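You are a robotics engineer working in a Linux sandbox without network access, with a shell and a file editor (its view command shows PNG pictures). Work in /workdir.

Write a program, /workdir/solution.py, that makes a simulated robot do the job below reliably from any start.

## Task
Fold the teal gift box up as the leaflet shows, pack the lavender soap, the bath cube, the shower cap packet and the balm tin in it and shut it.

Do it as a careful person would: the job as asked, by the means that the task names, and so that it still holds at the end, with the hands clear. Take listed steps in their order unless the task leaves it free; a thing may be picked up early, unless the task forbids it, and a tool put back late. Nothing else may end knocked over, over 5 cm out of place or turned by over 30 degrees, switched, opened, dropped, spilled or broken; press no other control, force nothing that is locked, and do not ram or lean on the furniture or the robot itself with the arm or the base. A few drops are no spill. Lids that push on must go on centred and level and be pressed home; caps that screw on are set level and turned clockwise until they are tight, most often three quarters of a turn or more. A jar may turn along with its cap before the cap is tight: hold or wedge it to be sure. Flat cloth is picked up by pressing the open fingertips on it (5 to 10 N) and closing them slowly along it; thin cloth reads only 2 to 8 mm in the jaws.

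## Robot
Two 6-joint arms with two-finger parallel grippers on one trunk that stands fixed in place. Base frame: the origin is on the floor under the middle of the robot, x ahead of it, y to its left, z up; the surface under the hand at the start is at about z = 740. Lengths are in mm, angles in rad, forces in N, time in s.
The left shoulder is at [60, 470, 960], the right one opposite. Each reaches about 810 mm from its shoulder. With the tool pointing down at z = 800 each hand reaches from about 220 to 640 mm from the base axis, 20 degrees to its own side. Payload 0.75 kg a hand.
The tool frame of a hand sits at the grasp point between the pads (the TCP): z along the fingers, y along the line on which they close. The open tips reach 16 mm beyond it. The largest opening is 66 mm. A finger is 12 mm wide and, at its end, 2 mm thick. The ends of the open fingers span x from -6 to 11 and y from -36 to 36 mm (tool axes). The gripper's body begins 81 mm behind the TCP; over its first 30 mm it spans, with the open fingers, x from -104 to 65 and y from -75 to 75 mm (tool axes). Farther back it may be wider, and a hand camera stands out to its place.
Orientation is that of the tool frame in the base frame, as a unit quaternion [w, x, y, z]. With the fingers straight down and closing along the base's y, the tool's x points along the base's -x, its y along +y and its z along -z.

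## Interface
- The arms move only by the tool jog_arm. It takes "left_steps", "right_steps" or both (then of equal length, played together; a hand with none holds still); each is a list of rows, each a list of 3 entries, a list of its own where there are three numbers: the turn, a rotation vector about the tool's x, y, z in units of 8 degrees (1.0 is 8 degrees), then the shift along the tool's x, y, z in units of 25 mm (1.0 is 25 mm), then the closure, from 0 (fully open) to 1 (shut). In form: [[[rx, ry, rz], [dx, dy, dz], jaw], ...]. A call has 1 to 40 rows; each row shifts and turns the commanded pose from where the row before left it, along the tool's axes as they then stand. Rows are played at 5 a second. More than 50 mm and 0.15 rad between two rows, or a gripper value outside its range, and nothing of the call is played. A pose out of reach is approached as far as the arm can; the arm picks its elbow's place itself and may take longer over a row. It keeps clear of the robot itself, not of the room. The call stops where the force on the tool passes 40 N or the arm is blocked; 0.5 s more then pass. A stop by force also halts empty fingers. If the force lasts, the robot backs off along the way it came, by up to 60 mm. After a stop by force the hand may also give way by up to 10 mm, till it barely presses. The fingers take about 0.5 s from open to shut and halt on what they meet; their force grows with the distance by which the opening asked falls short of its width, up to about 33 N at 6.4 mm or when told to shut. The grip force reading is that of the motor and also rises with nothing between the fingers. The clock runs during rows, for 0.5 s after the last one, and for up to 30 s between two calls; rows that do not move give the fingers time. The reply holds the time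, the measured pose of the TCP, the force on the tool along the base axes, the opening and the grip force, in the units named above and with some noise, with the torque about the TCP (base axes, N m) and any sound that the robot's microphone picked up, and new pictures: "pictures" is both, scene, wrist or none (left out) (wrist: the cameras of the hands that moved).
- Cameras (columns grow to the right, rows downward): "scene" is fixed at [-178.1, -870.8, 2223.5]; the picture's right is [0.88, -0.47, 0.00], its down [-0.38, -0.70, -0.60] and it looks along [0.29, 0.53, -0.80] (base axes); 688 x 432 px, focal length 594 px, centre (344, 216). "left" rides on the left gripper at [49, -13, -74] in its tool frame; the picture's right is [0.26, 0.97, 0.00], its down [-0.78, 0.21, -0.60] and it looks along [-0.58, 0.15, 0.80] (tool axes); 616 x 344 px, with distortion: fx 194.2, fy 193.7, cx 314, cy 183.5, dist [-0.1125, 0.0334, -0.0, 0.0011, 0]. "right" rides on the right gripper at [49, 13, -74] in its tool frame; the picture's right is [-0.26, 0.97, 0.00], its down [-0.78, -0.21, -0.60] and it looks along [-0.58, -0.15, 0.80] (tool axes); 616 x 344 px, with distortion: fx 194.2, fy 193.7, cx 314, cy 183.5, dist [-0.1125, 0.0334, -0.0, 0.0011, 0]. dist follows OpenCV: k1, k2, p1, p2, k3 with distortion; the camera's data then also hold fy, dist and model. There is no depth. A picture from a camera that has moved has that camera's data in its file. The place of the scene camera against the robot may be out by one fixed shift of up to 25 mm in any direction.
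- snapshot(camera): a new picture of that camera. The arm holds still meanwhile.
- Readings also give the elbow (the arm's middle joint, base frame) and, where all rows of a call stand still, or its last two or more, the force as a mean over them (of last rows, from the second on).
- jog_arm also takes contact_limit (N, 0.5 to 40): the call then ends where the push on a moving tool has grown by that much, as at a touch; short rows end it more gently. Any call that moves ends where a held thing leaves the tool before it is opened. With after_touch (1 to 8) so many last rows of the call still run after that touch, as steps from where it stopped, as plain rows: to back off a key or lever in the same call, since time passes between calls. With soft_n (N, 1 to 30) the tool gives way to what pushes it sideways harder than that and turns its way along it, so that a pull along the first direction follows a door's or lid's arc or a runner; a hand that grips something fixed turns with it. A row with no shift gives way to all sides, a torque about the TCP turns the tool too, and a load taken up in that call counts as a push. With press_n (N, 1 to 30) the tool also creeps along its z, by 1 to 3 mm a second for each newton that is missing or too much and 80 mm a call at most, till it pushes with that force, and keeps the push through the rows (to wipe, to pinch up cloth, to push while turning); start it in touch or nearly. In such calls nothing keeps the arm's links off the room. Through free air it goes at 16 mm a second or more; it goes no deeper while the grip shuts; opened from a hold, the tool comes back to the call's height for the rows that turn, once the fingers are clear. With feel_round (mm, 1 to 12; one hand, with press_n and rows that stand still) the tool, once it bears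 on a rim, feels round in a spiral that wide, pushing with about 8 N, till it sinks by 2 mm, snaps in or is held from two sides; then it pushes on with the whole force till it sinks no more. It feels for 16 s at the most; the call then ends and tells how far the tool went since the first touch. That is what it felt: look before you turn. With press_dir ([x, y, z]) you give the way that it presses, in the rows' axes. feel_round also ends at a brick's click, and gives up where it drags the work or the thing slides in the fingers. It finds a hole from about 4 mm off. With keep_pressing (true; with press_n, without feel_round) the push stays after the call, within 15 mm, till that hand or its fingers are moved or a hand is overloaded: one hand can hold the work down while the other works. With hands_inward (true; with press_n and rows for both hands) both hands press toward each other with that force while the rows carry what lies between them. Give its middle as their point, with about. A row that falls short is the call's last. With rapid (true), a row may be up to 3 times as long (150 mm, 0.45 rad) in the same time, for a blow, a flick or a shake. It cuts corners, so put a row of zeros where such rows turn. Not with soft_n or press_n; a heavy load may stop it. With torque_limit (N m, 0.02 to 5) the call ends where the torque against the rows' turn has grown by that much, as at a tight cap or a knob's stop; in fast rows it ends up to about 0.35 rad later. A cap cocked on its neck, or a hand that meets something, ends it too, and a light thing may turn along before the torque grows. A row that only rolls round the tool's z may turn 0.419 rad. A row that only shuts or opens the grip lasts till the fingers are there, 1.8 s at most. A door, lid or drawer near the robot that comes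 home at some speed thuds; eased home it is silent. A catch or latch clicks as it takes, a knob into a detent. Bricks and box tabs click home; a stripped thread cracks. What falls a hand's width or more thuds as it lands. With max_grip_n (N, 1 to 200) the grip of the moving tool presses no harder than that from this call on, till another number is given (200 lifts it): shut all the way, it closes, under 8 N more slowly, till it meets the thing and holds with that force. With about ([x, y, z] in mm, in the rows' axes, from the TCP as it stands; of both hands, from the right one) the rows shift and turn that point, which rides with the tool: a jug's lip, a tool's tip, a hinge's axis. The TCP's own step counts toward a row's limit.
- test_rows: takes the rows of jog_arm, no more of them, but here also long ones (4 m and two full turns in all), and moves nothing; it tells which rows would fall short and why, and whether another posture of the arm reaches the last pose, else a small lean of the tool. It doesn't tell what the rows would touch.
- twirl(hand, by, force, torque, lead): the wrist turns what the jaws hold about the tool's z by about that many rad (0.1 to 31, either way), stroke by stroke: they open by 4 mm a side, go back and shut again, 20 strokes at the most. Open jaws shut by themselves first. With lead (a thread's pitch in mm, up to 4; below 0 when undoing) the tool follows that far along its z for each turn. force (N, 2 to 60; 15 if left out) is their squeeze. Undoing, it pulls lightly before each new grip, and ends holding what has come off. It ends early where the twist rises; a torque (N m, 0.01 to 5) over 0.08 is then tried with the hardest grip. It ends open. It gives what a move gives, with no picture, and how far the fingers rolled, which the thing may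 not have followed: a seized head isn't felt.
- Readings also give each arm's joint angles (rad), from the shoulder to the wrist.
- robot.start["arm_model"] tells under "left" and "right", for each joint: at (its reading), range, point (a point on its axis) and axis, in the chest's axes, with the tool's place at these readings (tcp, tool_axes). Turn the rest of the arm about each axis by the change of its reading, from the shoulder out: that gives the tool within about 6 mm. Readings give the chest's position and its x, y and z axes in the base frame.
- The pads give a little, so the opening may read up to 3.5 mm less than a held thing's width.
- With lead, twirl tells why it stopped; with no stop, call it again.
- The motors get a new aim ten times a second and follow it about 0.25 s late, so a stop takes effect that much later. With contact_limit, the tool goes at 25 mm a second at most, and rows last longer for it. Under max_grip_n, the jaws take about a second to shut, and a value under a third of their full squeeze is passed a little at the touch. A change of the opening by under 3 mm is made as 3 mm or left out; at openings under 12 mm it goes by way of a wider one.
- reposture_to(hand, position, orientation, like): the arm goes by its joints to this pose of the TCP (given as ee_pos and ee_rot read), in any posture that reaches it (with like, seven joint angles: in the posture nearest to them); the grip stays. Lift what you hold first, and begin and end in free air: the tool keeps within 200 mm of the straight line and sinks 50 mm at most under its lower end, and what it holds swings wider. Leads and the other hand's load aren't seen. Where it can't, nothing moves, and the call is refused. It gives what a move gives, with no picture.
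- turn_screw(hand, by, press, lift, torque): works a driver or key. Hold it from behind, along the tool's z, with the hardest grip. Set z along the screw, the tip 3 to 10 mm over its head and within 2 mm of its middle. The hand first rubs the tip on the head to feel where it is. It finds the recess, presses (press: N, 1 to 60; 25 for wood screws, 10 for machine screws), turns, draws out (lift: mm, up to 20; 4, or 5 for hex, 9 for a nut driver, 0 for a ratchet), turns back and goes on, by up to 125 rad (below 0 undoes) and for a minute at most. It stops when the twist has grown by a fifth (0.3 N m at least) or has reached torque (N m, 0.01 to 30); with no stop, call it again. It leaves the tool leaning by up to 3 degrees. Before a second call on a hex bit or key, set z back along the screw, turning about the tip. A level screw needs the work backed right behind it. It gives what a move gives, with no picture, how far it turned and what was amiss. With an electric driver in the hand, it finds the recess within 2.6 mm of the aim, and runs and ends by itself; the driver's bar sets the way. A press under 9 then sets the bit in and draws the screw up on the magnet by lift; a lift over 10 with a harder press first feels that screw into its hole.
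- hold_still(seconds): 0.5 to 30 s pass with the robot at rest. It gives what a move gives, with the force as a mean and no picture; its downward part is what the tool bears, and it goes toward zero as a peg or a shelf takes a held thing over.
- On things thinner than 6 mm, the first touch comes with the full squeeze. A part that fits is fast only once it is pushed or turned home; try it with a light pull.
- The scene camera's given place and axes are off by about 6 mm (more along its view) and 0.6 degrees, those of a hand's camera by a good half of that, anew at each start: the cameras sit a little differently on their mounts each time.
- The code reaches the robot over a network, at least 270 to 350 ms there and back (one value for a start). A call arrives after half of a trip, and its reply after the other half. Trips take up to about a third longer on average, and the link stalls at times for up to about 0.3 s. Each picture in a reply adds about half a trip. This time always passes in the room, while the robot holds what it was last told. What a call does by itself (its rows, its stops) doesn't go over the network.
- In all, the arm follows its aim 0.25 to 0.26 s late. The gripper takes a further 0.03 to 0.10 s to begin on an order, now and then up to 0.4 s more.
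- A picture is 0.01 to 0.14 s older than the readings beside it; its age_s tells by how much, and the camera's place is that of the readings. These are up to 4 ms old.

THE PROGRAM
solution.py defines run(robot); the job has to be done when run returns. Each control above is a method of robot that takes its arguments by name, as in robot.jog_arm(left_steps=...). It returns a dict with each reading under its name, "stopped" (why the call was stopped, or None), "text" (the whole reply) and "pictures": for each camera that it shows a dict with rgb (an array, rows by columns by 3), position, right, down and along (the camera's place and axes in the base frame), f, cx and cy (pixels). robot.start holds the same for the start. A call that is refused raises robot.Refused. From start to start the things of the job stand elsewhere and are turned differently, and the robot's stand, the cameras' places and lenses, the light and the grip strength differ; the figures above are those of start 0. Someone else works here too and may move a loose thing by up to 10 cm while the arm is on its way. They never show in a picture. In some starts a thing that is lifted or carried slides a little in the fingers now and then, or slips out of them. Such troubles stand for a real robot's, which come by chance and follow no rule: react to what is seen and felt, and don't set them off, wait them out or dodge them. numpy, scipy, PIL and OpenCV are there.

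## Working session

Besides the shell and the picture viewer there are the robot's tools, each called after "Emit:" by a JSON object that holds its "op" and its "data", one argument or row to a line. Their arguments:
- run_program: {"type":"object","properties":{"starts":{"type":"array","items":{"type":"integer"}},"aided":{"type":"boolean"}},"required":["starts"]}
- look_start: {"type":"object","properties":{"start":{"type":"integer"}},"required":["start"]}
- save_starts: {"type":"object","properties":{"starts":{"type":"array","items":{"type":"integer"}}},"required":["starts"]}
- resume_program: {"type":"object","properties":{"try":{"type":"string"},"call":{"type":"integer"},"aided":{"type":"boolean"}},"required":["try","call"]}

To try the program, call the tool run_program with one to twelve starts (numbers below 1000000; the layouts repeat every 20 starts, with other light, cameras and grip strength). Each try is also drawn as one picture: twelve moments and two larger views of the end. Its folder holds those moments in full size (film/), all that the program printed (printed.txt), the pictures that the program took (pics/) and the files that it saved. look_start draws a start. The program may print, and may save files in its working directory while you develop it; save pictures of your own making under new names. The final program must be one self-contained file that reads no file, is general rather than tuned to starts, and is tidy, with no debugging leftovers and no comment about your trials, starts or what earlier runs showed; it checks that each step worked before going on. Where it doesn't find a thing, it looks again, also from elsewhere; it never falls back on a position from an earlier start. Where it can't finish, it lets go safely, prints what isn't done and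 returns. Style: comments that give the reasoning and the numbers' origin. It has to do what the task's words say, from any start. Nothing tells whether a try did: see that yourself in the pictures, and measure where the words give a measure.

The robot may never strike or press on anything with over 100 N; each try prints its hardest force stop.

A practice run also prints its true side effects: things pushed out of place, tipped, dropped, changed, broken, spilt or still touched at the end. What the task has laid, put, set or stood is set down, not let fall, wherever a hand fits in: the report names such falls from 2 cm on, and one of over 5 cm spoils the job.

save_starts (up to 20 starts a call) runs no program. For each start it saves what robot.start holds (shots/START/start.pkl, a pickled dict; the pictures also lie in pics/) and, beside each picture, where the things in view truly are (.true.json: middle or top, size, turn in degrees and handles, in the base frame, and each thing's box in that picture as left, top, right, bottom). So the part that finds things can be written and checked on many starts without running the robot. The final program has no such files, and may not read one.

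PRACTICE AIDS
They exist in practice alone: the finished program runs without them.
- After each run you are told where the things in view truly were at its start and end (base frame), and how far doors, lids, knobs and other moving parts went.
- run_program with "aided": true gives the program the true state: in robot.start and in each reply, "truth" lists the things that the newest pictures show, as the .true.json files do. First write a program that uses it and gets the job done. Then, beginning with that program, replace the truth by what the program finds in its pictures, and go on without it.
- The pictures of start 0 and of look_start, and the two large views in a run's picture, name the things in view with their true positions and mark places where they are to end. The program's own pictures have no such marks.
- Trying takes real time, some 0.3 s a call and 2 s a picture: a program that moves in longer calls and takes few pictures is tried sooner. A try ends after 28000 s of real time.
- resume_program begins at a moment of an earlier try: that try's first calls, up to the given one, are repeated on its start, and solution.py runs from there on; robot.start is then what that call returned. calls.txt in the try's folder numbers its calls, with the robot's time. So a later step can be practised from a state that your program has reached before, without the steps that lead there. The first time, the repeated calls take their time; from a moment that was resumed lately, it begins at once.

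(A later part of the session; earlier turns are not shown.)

View /workdir/tmp/v.png

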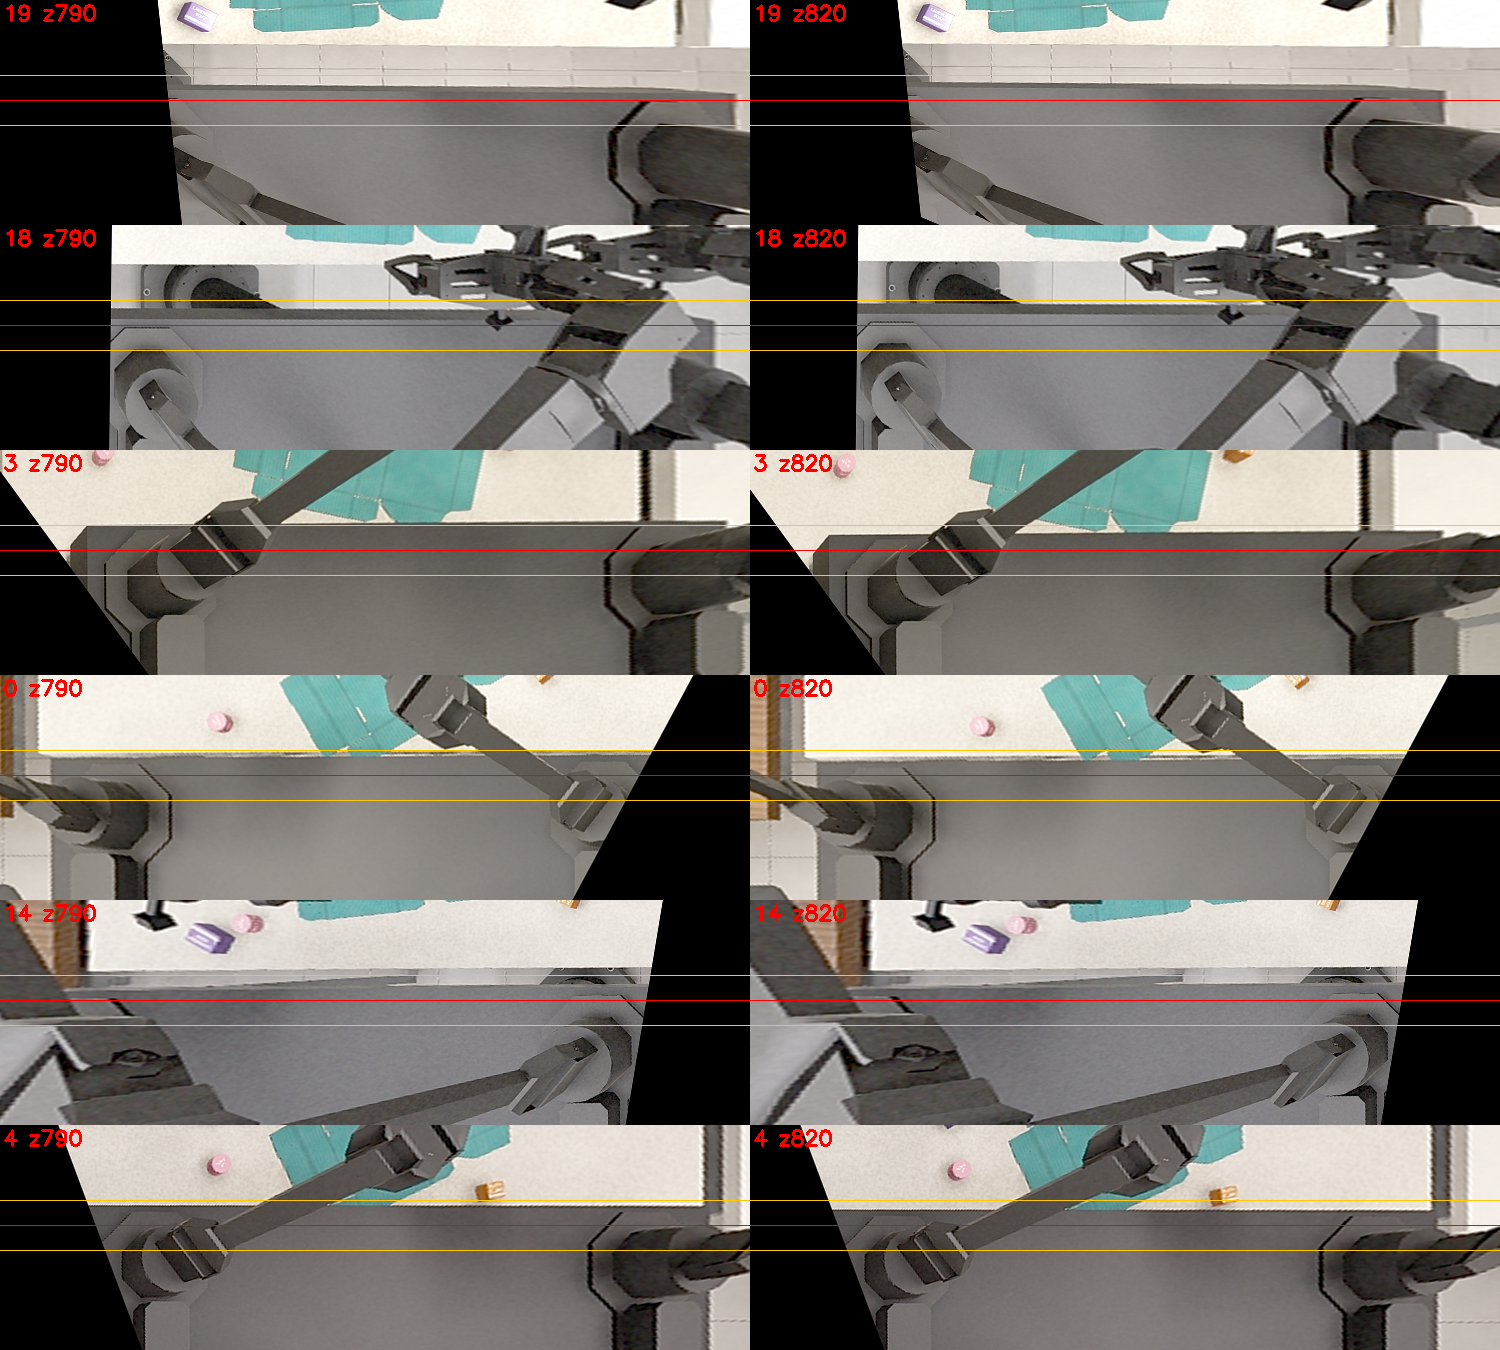

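```bash
cd /workdir && ls -la . src dev runs
```

```text
.:
total 76
drwxr-xr-x  9 agent agent  4096 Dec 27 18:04 .
drwxr-xr-x 22 root  root   4096 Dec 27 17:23 ..
drwxr-xr-x  2 agent agent  4096 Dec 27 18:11 dev
drwxr-xr-x  2 agent agent  4096 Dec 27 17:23 pics
drwxr-xr-x  9 agent agent  4096 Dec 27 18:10 runs
drwxr-xr-x 22 agent agent  4096 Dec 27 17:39 shots
-rw-r--r--  1 agent agent 35076 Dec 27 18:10 solution.py
drwxr-xr-x  2 agent agent  4096 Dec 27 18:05 src
drwxr-xr-x  3 agent agent  4096 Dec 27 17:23 start0
drwxr-xr-x  2 agent agent  4096 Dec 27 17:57 tmp

dev:
total 112
drwxr-xr-x 2 agent agent 4096 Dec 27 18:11 .
drwxr-xr-x 9 agent agent 4096 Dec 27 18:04 ..
-rw-r--r-- 1 agent agent  523 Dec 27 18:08 cache.py
-rw-r--r-- 1 agent agent  963 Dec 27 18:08 cal.pkl
-rw-r--r-- 1 agent agent  919 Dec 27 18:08 cal.py
-rw-r--r-- 1 agent agent 1910 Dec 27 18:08 common.py
-rw-r--r-- 1 agent agent 2348 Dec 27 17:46 exp1.py
-rw-r--r-- 1 agent agent 1265 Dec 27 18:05 exp2.py
-rw-r--r-- 1 agent agent 1308 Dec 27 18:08 exp3.py
-rw-r--r-- 1 agent agent 1410 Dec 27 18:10 exp4.py
-rw-r--r-- 1 agent agent 2858 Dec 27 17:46 kin.py
-rw-r--r-- 1 agent agent 1090 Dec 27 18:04 lib.py
-rw-r--r-- 1 agent agent   75 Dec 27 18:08 mk.sh
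-rw-r--r-- 1 agent agent  695 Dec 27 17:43 mont.py
-rw-r--r-- 1 agent agent 1576 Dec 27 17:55 plot.py
-rw-r--r-- 1 agent agent 1099 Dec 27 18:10 sheet.py
-rw-r--r-- 1 agent agent 1343 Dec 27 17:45 t1.py
-rw-r--r-- 1 agent agent 1087 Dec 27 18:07 t10.py
-rw-r--r-- 1 agent agent  821 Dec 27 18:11 t11.py
-rw-r--r-- 1 agent agent 1482 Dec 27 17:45 t2.py
-rw-r--r-- 1 agent agent  698 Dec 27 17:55 t3.py
-rw-r--r-- 1 agent agent 4388 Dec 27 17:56 t4.py
-rw-r--r-- 1 agent agent 1791 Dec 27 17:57 t5.py
-rw-r--r-- 1 agent agent 1764 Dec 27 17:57 t6.py
-rw-r--r-- 1 agent agent 1414 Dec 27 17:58 t7.py
-rw-r--r-- 1 agent agent  561 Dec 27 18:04 t8.py
-rw-r--r-- 1 agent agent  777 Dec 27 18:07 t9.py

runs:
total 36
drwxr-xr-x 9 agent agent 4096 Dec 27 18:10 .
drwxr-xr-x 9 agent agent 4096 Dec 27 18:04 ..
drwxr-xr-x 4 agent agent 4096 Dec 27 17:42 002_start19
drwxr-xr-x 4 agent agent 4096 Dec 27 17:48 003_start11
drwxr-xr-x 4 agent agent 4096 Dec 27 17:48 003_start19
drwxr-xr-x 4 agent agent 4096 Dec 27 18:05 004_start19
drwxr-xr-x 4 agent agent 4096 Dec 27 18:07 005_start19
drwxr-xr-x 4 agent agent 4096 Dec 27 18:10 006_start19
drwxr-xr-x 4 agent agent 4096 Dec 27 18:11 007_start19

src:
total 48
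drwxr-xr-x 2 agent agent 4096 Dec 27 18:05 .
drwxr-xr-x 9 agent agent 4096 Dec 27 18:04 ..
-rw-r--r-- 1 agent agent 5190 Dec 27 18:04 10_geom.py
-rw-r--r-- 1 agent agent 7659 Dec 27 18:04 20_motion.py
-rw-r--r-- 1 agent agent 4832 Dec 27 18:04 30_box.py
-rw-r--r-- 1 agent agent 7369 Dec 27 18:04 40_vision.py
-rw-r--r-- 1 agent agent 3396 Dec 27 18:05 50_calib.py
-rw-r--r-- 1 agent agent 2391 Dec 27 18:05 60_eyes.py
```

```bash
cd /workdir && cat src/10_geom.py src/20_motion.py src/30_box.py
```

```text
import numpy as np
import cv2
from scipy.optimize import least_squares
from scipy.spatial.transform import Rotation

rad, deg = np.radians, np.degrees
HANDS = ('left', 'right')
TABLE_Z = 740.0


class Failed(Exception):
    """A step could not be done; the text says which."""


# --------------------------------------------------------------------------
# Rigid transforms (4 x 4, mm)
# --------------------------------------------------------------------------
def Rx(a):
    c, s = np.cos(a), np.sin(a)
    return np.array([[1, 0, 0], [0, c, -s], [0, s, c]])


def Ry(a):
    c, s = np.cos(a), np.sin(a)
    return np.array([[c, 0, s], [0, 1, 0], [-s, 0, c]])


def Rz(a):
    c, s = np.cos(a), np.sin(a)
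    return np.array([[c, -s, 0], [s, c, 0], [0, 0, 1]])


def rotm(v):
    return cv2.Rodrigues(np.asarray(v, float))[0]


def rotvec(R):
    return Rotation.from_matrix(R).as_rotvec()


def frame(R=None, p=(0, 0, 0)):
    T = np.eye(4)
    T[:3, 3] = p
    if R is not None:
        T[:3, :3] = R
    return T


def inv(T):
    return frame(T[:3, :3].T, -T[:3, :3].T @ T[:3, 3])


def apply(T, P):
    return np.asarray(P, float) @ T[:3, :3].T + T[:3, 3]


def twist(x):
    """Small motion from six numbers: turn (mrad), shift (mm)."""
    return frame(rotm(np.asarray(x[:3]) / 1000), x[3:6])


def untwist(T):
    return np.r_[rotvec(T[:3, :3]) * 1000, T[:3, 3]]


def shifted(T, d):
    return frame(T[:3, :3], T[:3, 3] + np.asarray(d, float))


def blend(A, B, u):
    R = A[:3, :3] @ rotm(rotvec(A[:3, :3].T @ B[:3, :3]) * u)
    return frame(R, A[:3, 3] + (B[:3, 3] - A[:3, 3]) * u)


def apart(A, B):
    """Distance (mm) and angle (rad) between two poses."""
    cos = (np.trace(A[:3, :3].T @ B[:3, :3]) - 1) / 2
    return np.linalg.norm(A[:3, 3] - B[:3, 3]), np.arccos(np.clip(cos, -1, 1))


def unit(v):
    v = np.asarray(v, float)
    return v / (np.linalg.norm(v, axis=-1, keepdims=True) + 1e-12)


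def wrap(a):
    return (a + np.pi) % (2 * np.pi) - np.pi


def yaw_of(T):
    return np.arctan2(T[1, 0], T[0, 0])


def on_table(x, y, yaw):
    return frame(Rz(yaw), (x, y, TABLE_Z))


# --------------------------------------------------------------------------
# Arm kinematics.  Lengths and ranges are those of robot.start["arm_model"],
# turned back to zero angles; the unused third joint is left out.
# --------------------------------------------------------------------------
UPPER_ARM = np.array([59.5, 0, 300.0])
FOREARM, WRIST_TO_TCP = 300.0, 199.8
Q_LOW = np.array([-3.054, -1.815, 0.035, -3.054, -1.832, -3.054])
Q_HIGH = np.array([3.054, 1.2217, 3.106, 3.054, 2.199, 3.054])
SHOULDER = {'left': np.array([60.0, 470, 960]), 'right': np.array([60.0, -470, 960])}
JOINT_SIGN = {'left': np.array([-1, 1, 1, -1, 1, -1]), 'right': np.ones(6)}
DOWN = np.diag([-1.0, 1, -1])


def chain(hand, q):
    """A point on each joint's axis, the axes, and the tool's pose."""
    R0 = Rz(q[0])
    R1 = R0 @ Ry(q[1])
    R2 = R1 @ Ry(q[2])
    R3 = R2 @ Rz(q[3])
    R4 = R3 @ Ry(q[4])
    R5 = R4 @ Rz(q[5])
    S = SHOULDER[hand]
    E = S + R1 @ UPPER_ARM
    W = E + R2[:, 2] * FOREARM
    axes = np.array([R0[:, 2], R0[:, 1], R0[:, 1], R2[:, 2], R3[:, 1], R4[:, 2]])
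    return np.array([S, S, E, W, W, W]), axes, frame(R5, W + R5[:, 2] * WRIST_TO_TCP)


def fk(hand, q):
    return chain(hand, q)[2]


def levers(hand, q):
    """Motion of the TCP (mm) per rad of each joint, 3 x 6."""
    points, axes, T = chain(hand, q)
    return np.cross(axes, T[:3, 3] - points).T


def ik(hand, T, near):
    """Elbow-up joint angles for a pose, with the wrist nearest to `near`; None beyond reach."""
    W = T[:3, 3] - WRIST_TO_TCP * T[:3, 2] - SHOULDER[hand]
    r = np.hypot(W[0], W[1])
    upper, kink = np.hypot(UPPER_ARM[0], UPPER_ARM[2]), np.arctan2(UPPER_ARM[0], UPPER_ARM[2])
    cos = (r * r + W[2] ** 2 - upper ** 2 - FOREARM ** 2) / (2 * upper * FOREARM)
    if abs(cos) > 1:
        return None
    bend = np.arccos(cos)
    q0 = np.arctan2(W[1], W[0])
    q1 = np.arctan2(r, W[2]) - np.arctan2(FOREARM * np.sin(bend), upper + FOREARM * cos) - kink
    M = (Rz(q0) @ Ry(q1 + bend + kink)).T @ T[:3, :3]
    a, b, c = np.arctan2(M[1, 2], M[0, 2]), np.arccos(np.clip(M[2, 2], -1, 1)), np.arctan2(M[2, 1], -M[2, 0])
    wrists = [near[3:] + wrap(np.array(w) - near[3:]) for w in ([a, b, c], [a + np.pi, -b, c + np.pi])]
    return np.r_[q0, q1, bend + kink, min(wrists, key=lambda w: np.abs(w - near[3:]).sum())]


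def in_range(q, margin=0.0):
    return q is not None and bool(np.all(q >= Q_LOW + margin) and np.all(q <= Q_HIGH - margin))


def gravity_torque(hand, q):
    """Rough load on each joint (N m) from typical link masses (kg); it sets friction and sag."""
    points, axes, T = chain(hand, q)
    S, E, W = points[1:4]
    links = [(0.8, S + (E - S) * 0.7, 1), (0.32, E + (W - E) * 0.35, 2), (0.41, E + (W - E) * 0.83, 3),
             (0.12, W + T[:3, 2] * 45, 4), (0.85, W + T[:3, 2] * 105 - T[:3, 0] * 25, 5)]
    torque = np.zeros(6)
    for mass, centre, last in links:
        arm = (centre - points)[:last + 1]
        torque[:last + 1] += 9.81e-3 * mass * (arm[:, 0] * axes[:last + 1, 1] - arm[:, 1] * axes[:last + 1, 0])
    return torque


# --------------------------------------------------------------------------
# Motion.  All poses here are true ones: the readings plus the joint offsets
# that the calibration finds.
# --------------------------------------------------------------------------
STIFFNESS = np.array([43.0, 265, 227, 10, 37, 10])     # N m / rad of the joints
ROW_TIME = 0.2


class Arm:
    def __init__(self, name, reply):
        self.name = name
        self.offset = np.zeros(6)       # true minus read joint angles
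        self.mount = np.eye(4)          # true camera against the camera as given
        self.trim = np.zeros(6)         # learnt rest error of the joints
        self.jaw = 0.0
        self.force = np.zeros(3)        # push on the work that the aim includes
        self.read(reply)
        self.aim = self.q.copy()        # what the motors were last told
        self.goal = self.pose           # where the tool is meant to be

    def read(self, reply):
        coarse = np.array(reply[self.name + '_joint angles'])[[0, 1, 3, 4, 5, 6]] * JOINT_SIGN[self.name]
        # The position is given more finely than the angles, so it corrects them.
        J = levers(self.name, coarse)
        miss = np.array(reply[self.name + '_ee_pos']) - fk(self.name, coarse)[:3, 3]
        self.q = coarse + J.T @ np.linalg.solve(J @ J.T + 1e4 * np.eye(3), miss)
        self.width = reply[self.name + '_width']
        self.felt = np.array(reply[self.name + '_ft_force'])

    @property
    def pose(self):
        return fk(self.name, self.q + self.offset)

    def joints(self, T, near=None):
        """Joint readings at which the tool truly has pose T."""
        q = ik(self.name, T, (self.q if near is None else near) + self.offset)
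        return None if q is None else q - self.offset

    def aim_for(self, q, way, force):
        """The aim that brings the soft joints to q, moving in direction `way` (-1..1 each).

        Sag and dead band (mrad) were fitted to the rest errors after free moves."""
        g = gravity_torque(self.name, q)
        sag = np.array([0, 2.7 * g[1] - 14, 1, 8.5 * g[3], 4 * g[4] - 1.4, 0]) / 1000
        band = np.array([2.5, 6.5 + 1.5 * abs(g[1]), 7.5, 3.3, 5.2, 5]) / 1000
        push = levers(self.name, q).T @ force / 1000 / STIFFNESS
        return np.clip(q - sag - self.trim + way * band + push, Q_LOW + 0.003, Q_HIGH - 0.003)


class Path:
    """Way points for one hand; a step is (pose, jaw, force), and one step makes one row."""

    def __init__(self, arm):
        self.arm = arm
        self.steps = []
        self.end = (arm.goal, arm.jaw, arm.force)

    def to(self, T=None, speed=60.0, jaw=None, force=None, rows=None):
        """Straight on to T, at `speed` mm/s (a rad of turn counts as 200 mm)."""
        A, jaw0, force0 = self.end
        T = A if T is None else T
        jaw = jaw0 if jaw is None else jaw
        force = force0 if force is None else np.asarray(force, float)
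        length, angle = apart(A, T)
        n = rows or max(1, int(np.ceil(max(length, 200 * angle) / (speed * ROW_TIME))))
        for u in np.arange(1, n + 1) / n:
            self.steps.append((blend(A, T, u), jaw0 + (jaw - jaw0) * u, force0 + (force - force0) * u))
        self.end = self.steps[-1]
        return self

    def through(self, poses, speed=60.0):
        for T in poses:
            self.to(T, speed)
        return self

    def by(self, shift, speed=60.0, **more):
        return self.to(shifted(self.end[0], shift), speed, **more)

    def wait(self, rows):
        return self.to(rows=rows)


class Rig:
    def __init__(self, robot):
        self.robot = robot
        self.reply = robot.start
        self.arms = {h: Arm(h, robot.start) for h in HANDS}

    def take(self, reply):
        self.reply = reply
        for arm in self.arms.values():
            arm.read(reply)

    def aims(self, path, rows):
        """Joint aims and jaw values for a path, drawn out to `rows` rows."""
        arm = path.arm
        steps = path.steps + [path.end] * (rows - len(path.steps))
        q, way, out = arm.q, np.zeros(6), []
        for T, jaw, force in steps:
            new = arm.joints(T, q)
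            if not in_range(new):
                raise Failed('the %s hand cannot reach %s' % (arm.name, T[:3, 3].round()))
            way = np.clip(way + (new - q) / 0.002, -1, 1)
            q = new
            out.append((arm.aim_for(q, way, force), jaw))
        # Two rows let the joints arrive; the last takes the friction lead off, so they do not creep on.
        return out + [out[-1]] * 2 + [(arm.aim_for(q, 0, force), jaw)], q, way

    def play(self, *paths, pictures='none', learn=False):
        """Play paths of one or both hands together."""
        rows = max(len(p.steps) for p in paths)
        plans = [self.aims(p, rows) for p in paths]
        table = []      # per row, for each hand: (row, joint aim)
        last = [p.arm.aim for p in paths]
        for k in range(rows + 3):
            new = [plan[0][k] for plan in plans]
            moves = [apart(fk(p.arm.name, a), fk(p.arm.name, b)) for p, a, (b, _) in zip(paths, last, new)]
            parts = int(max(max(d / 45, a / 0.135) for d, a in moves)) + 1     # limits of one row
            for i in range(parts):
                line = []
                for p, a, (b, jaw) in zip(paths, last, new):
                    q0, q1 = a + (b - a) * i / parts, a + (b - a) * (i + 1) / parts
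                    D = inv(fk(p.arm.name, q0)) @ fk(p.arm.name, q1)
                    line.append(([(deg(rotvec(D[:3, :3])) / 8).tolist(), (D[:3, 3] / 25).tolist(),
                                  float(np.clip(jaw, 0, 1))], q1))
                table.append(line)
            last = [b for b, _ in new]
        for k in range(0, len(table), 40):
            part = table[k:k + 40]
            steps = {p.arm.name + '_steps': [line[i][0] for line in part] for i, p in enumerate(paths)}
            self.take(self.robot.jog_arm(pictures=pictures if k + 40 >= len(table) else 'none', **steps))
            if self.reply['stopped'] or any('out of reach' in key for key in self.reply):
                for p in paths:
                    p.arm.aim, p.arm.goal, p.arm.force = p.arm.q.copy(), p.arm.pose, np.zeros(3)
                raise Failed('a move was cut short: %s' % (self.reply['stopped'] or self.reply['text']))
        for p, (aims, q, way) in zip(paths, plans):
            arm = p.arm
            arm.aim = aims[-1][0]
            arm.goal, arm.jaw, arm.force = p.end
            if learn:
                arm.trim += 0.25 * np.clip(arm.q - q, -0.012, 0.012) * (np.abs(way) > 0.99)

    def settle(self, *arms, within=1.0, tries=5):
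        """Nudge hands that stand in free air until the readings are on the goal."""
        for _ in range(tries):
            off = [a for a in arms if apart(a.pose, a.goal)[0] > within]
            if not off:
                break
            self.play(*[Path(a).wait(1) for a in off], learn=True)

    def swing(self, arm, T, jaw=None, speed=150.0):
        """A path to T that is straight in the joints, for long moves in free air."""
        q0, q1 = arm.joints(arm.goal), ik(arm.name, T, np.array([0, 0, 0, 0, 1.2, 0]))
        if q1 is None:
            raise Failed('the %s hand cannot reach %s' % (arm.name, T[:3, 3].round()))
        path = Path(arm)
        path.end = (arm.goal, arm.jaw if jaw is None else jaw, np.zeros(3))
        q0 = q0 + arm.offset
        n = int(np.abs((q1 - q0) * [550, 550, 400, 200, 200, 170]).max() / (speed * ROW_TIME)) + 1
        for u in np.arange(1, n + 1) / n:
            path.to(fk(arm.name, q0 + (q1 - q0) * u), rows=1)
        return path


# --------------------------------------------------------------------------
# The box, as rigid panels on hinges.  Box frame: origin on the table under
# the middle of the floor, +y toward the lid.  Outlines (mm) were measured on
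# the flat blank; names end in + or - for the side in x.
# --------------------------------------------------------------------------
CARD = 1.9


def _panels():
    def both(half):
        return half + [(-x, y) for x, y in half[::-1]]

    # name: (parent, point on the hinge, axis about which it folds up, outline)
    table = {
        'floor': (None, (0, 0), (1, 0), both([(96, -79.5), (96, 79.5)])),
        'front': ('floor', (0, -79.5), (-1, 0), both([(95.5, -131.5), (95.5, -79.5)])),
        'top': ('front', (0, -131.5), (-1, 0), both([(94, -136.5), (94, -131.5)])),
        'inner': ('top', (0, -136.5), (-1, 0), both([(91, -187.5), (93.7, -136.5)])),
        'back': ('floor', (0, 79.5), (1, 0), both([(95.5, 79.5), (95.5, 131.5)])),
        'lid': ('back', (0, 131.5), (1, 0), both([(93, 131.5), (93, 283.6)])),
        'flap': ('lid', (0, 283.6), (1, 0), both([(88.2, 283.6), (76.6, 328)])),
    }
    for s, tag in ((1, '+'), (-1, '-')):
        def mirrored(points):
            return [(s * x, y) for x, y in points][::s]

        table['side' + tag] = ('floor', (96 * s, 0), (0, -s), mirrored([(96, -77), (148, -77), (148, 77), (96, 77)]))
        table['ear_f' + tag] = ('side' + tag, (122 * s, -77), (-1, 0), mirrored(
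            [(98, -137.8), (136.6, -137.8), (146.6, -117.6), (146.6, -77), (98, -77)]))
        table['ear_b' + tag] = ('side' + tag, (122 * s, 77), (1, 0), mirrored(
            [(98, 77), (146.6, 77), (146.6, 113.7), (136.6, 133.8), (98, 133.8)]))
        table['wing' + tag] = ('lid', (93 * s, 208), (0, -s), mirrored(
            [(93, 135.6), (108.2, 141.2), (123, 157.8), (137.5, 184.8), (137.5, 261.1), (93, 278.8)]))
    return {name: (parent, np.r_[point, CARD / 2], np.r_[axis, 0.0], np.array(outline, float))
            for name, (parent, point, axis, outline) in table.items()}


PANELS = _panels()
NAMES = list(PANELS)
CREASES = NAMES[1:]


class Box:
    """Pose of the floor and the angle (degrees) of each crease."""

    def __init__(self, pose, angles=None):
        self.pose = pose
        self.angles = dict.fromkeys(CREASES, 0.0)
        self.angles.update(angles or {})

    def but(self, changes=None, pose=None):
        return Box(self.pose if pose is None else pose, {**self.angles, **(changes or {})})

    def frames(self):
        """For each panel, the transform from its place in the flat blank to the base frame."""
        out = {'floor': self.pose}
        for name in CREASES:
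            parent, point, axis, _ = PANELS[name]
            R = rotm(axis * rad(self.angles[name]))
            out[name] = out[parent] @ frame(R, point - R @ point)
        return out


def _edge_samples(step=6.0):
    """Points along the panels' rims: panel, point, outward direction, and whether it is a hinge."""
    rows = []
    hinges = [(NAMES.index(n), NAMES.index(PANELS[n][0]), PANELS[n][1][:2], PANELS[n][2][:2]) for n in CREASES]
    for i, name in enumerate(NAMES):
        outline = PANELS[name][3]
        for a, b in zip(outline, np.roll(outline, -1, 0)):
            length = np.linalg.norm(b - a)
            if length < 8:
                continue
            d = (b - a) / length
            mate = -1
            for child, parent, point, axis in hinges:
                if i in (child, parent) and abs(d @ axis) > 0.999 and abs((a - point) @ [-d[1], d[0]]) < 0.1:
                    mate = child + parent - i
            for u in np.linspace(3, length - 3, int(length / step) + 1):
                p = a + d * u
                tab = name == 'inner' and p[1] < -187 and 36 < abs(p[0]) < 72
                rows.append((i, p[0], p[1] - 2 * tab, d[1], -d[0], mate))
    rows = np.array(rows)
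    zero = np.zeros((len(rows), 1))
    return rows[:, 0].astype(int), np.hstack([rows[:, 1:3], zero + CARD / 2]), np.hstack([rows[:, 3:5], zero]), \
        rows[:, 5].astype(int)


RIM_PANEL, RIM_POINT, RIM_OUT, RIM_MATE = _edge_samples()


def panel_hits(frames, origin, rays):
    """Distance along each ray to each panel (inf where it misses), rays x panels."""
    out = np.full((len(rays), len(NAMES)), np.inf)
    for i, name in enumerate(NAMES):
        back = inv(frames[name])
        o, d = apply(back, origin), rays @ back[:3, :3].T
        t = (CARD / 2 - o[2]) / np.where(np.abs(d[:, 2]) < 1e-9, 1e-9, d[:, 2])
        p = o[:2] + t[:, None] * d[:, :2]
        outline = PANELS[name][3]
        edge = np.roll(outline, -1, 0) - outline
        normal = np.c_[edge[:, 1], -edge[:, 0]]
        inside = np.all(p @ normal.T <= (outline * normal).sum(1), 1) & (t > 0)
        out[inside, i] = t[inside]
    return out
```

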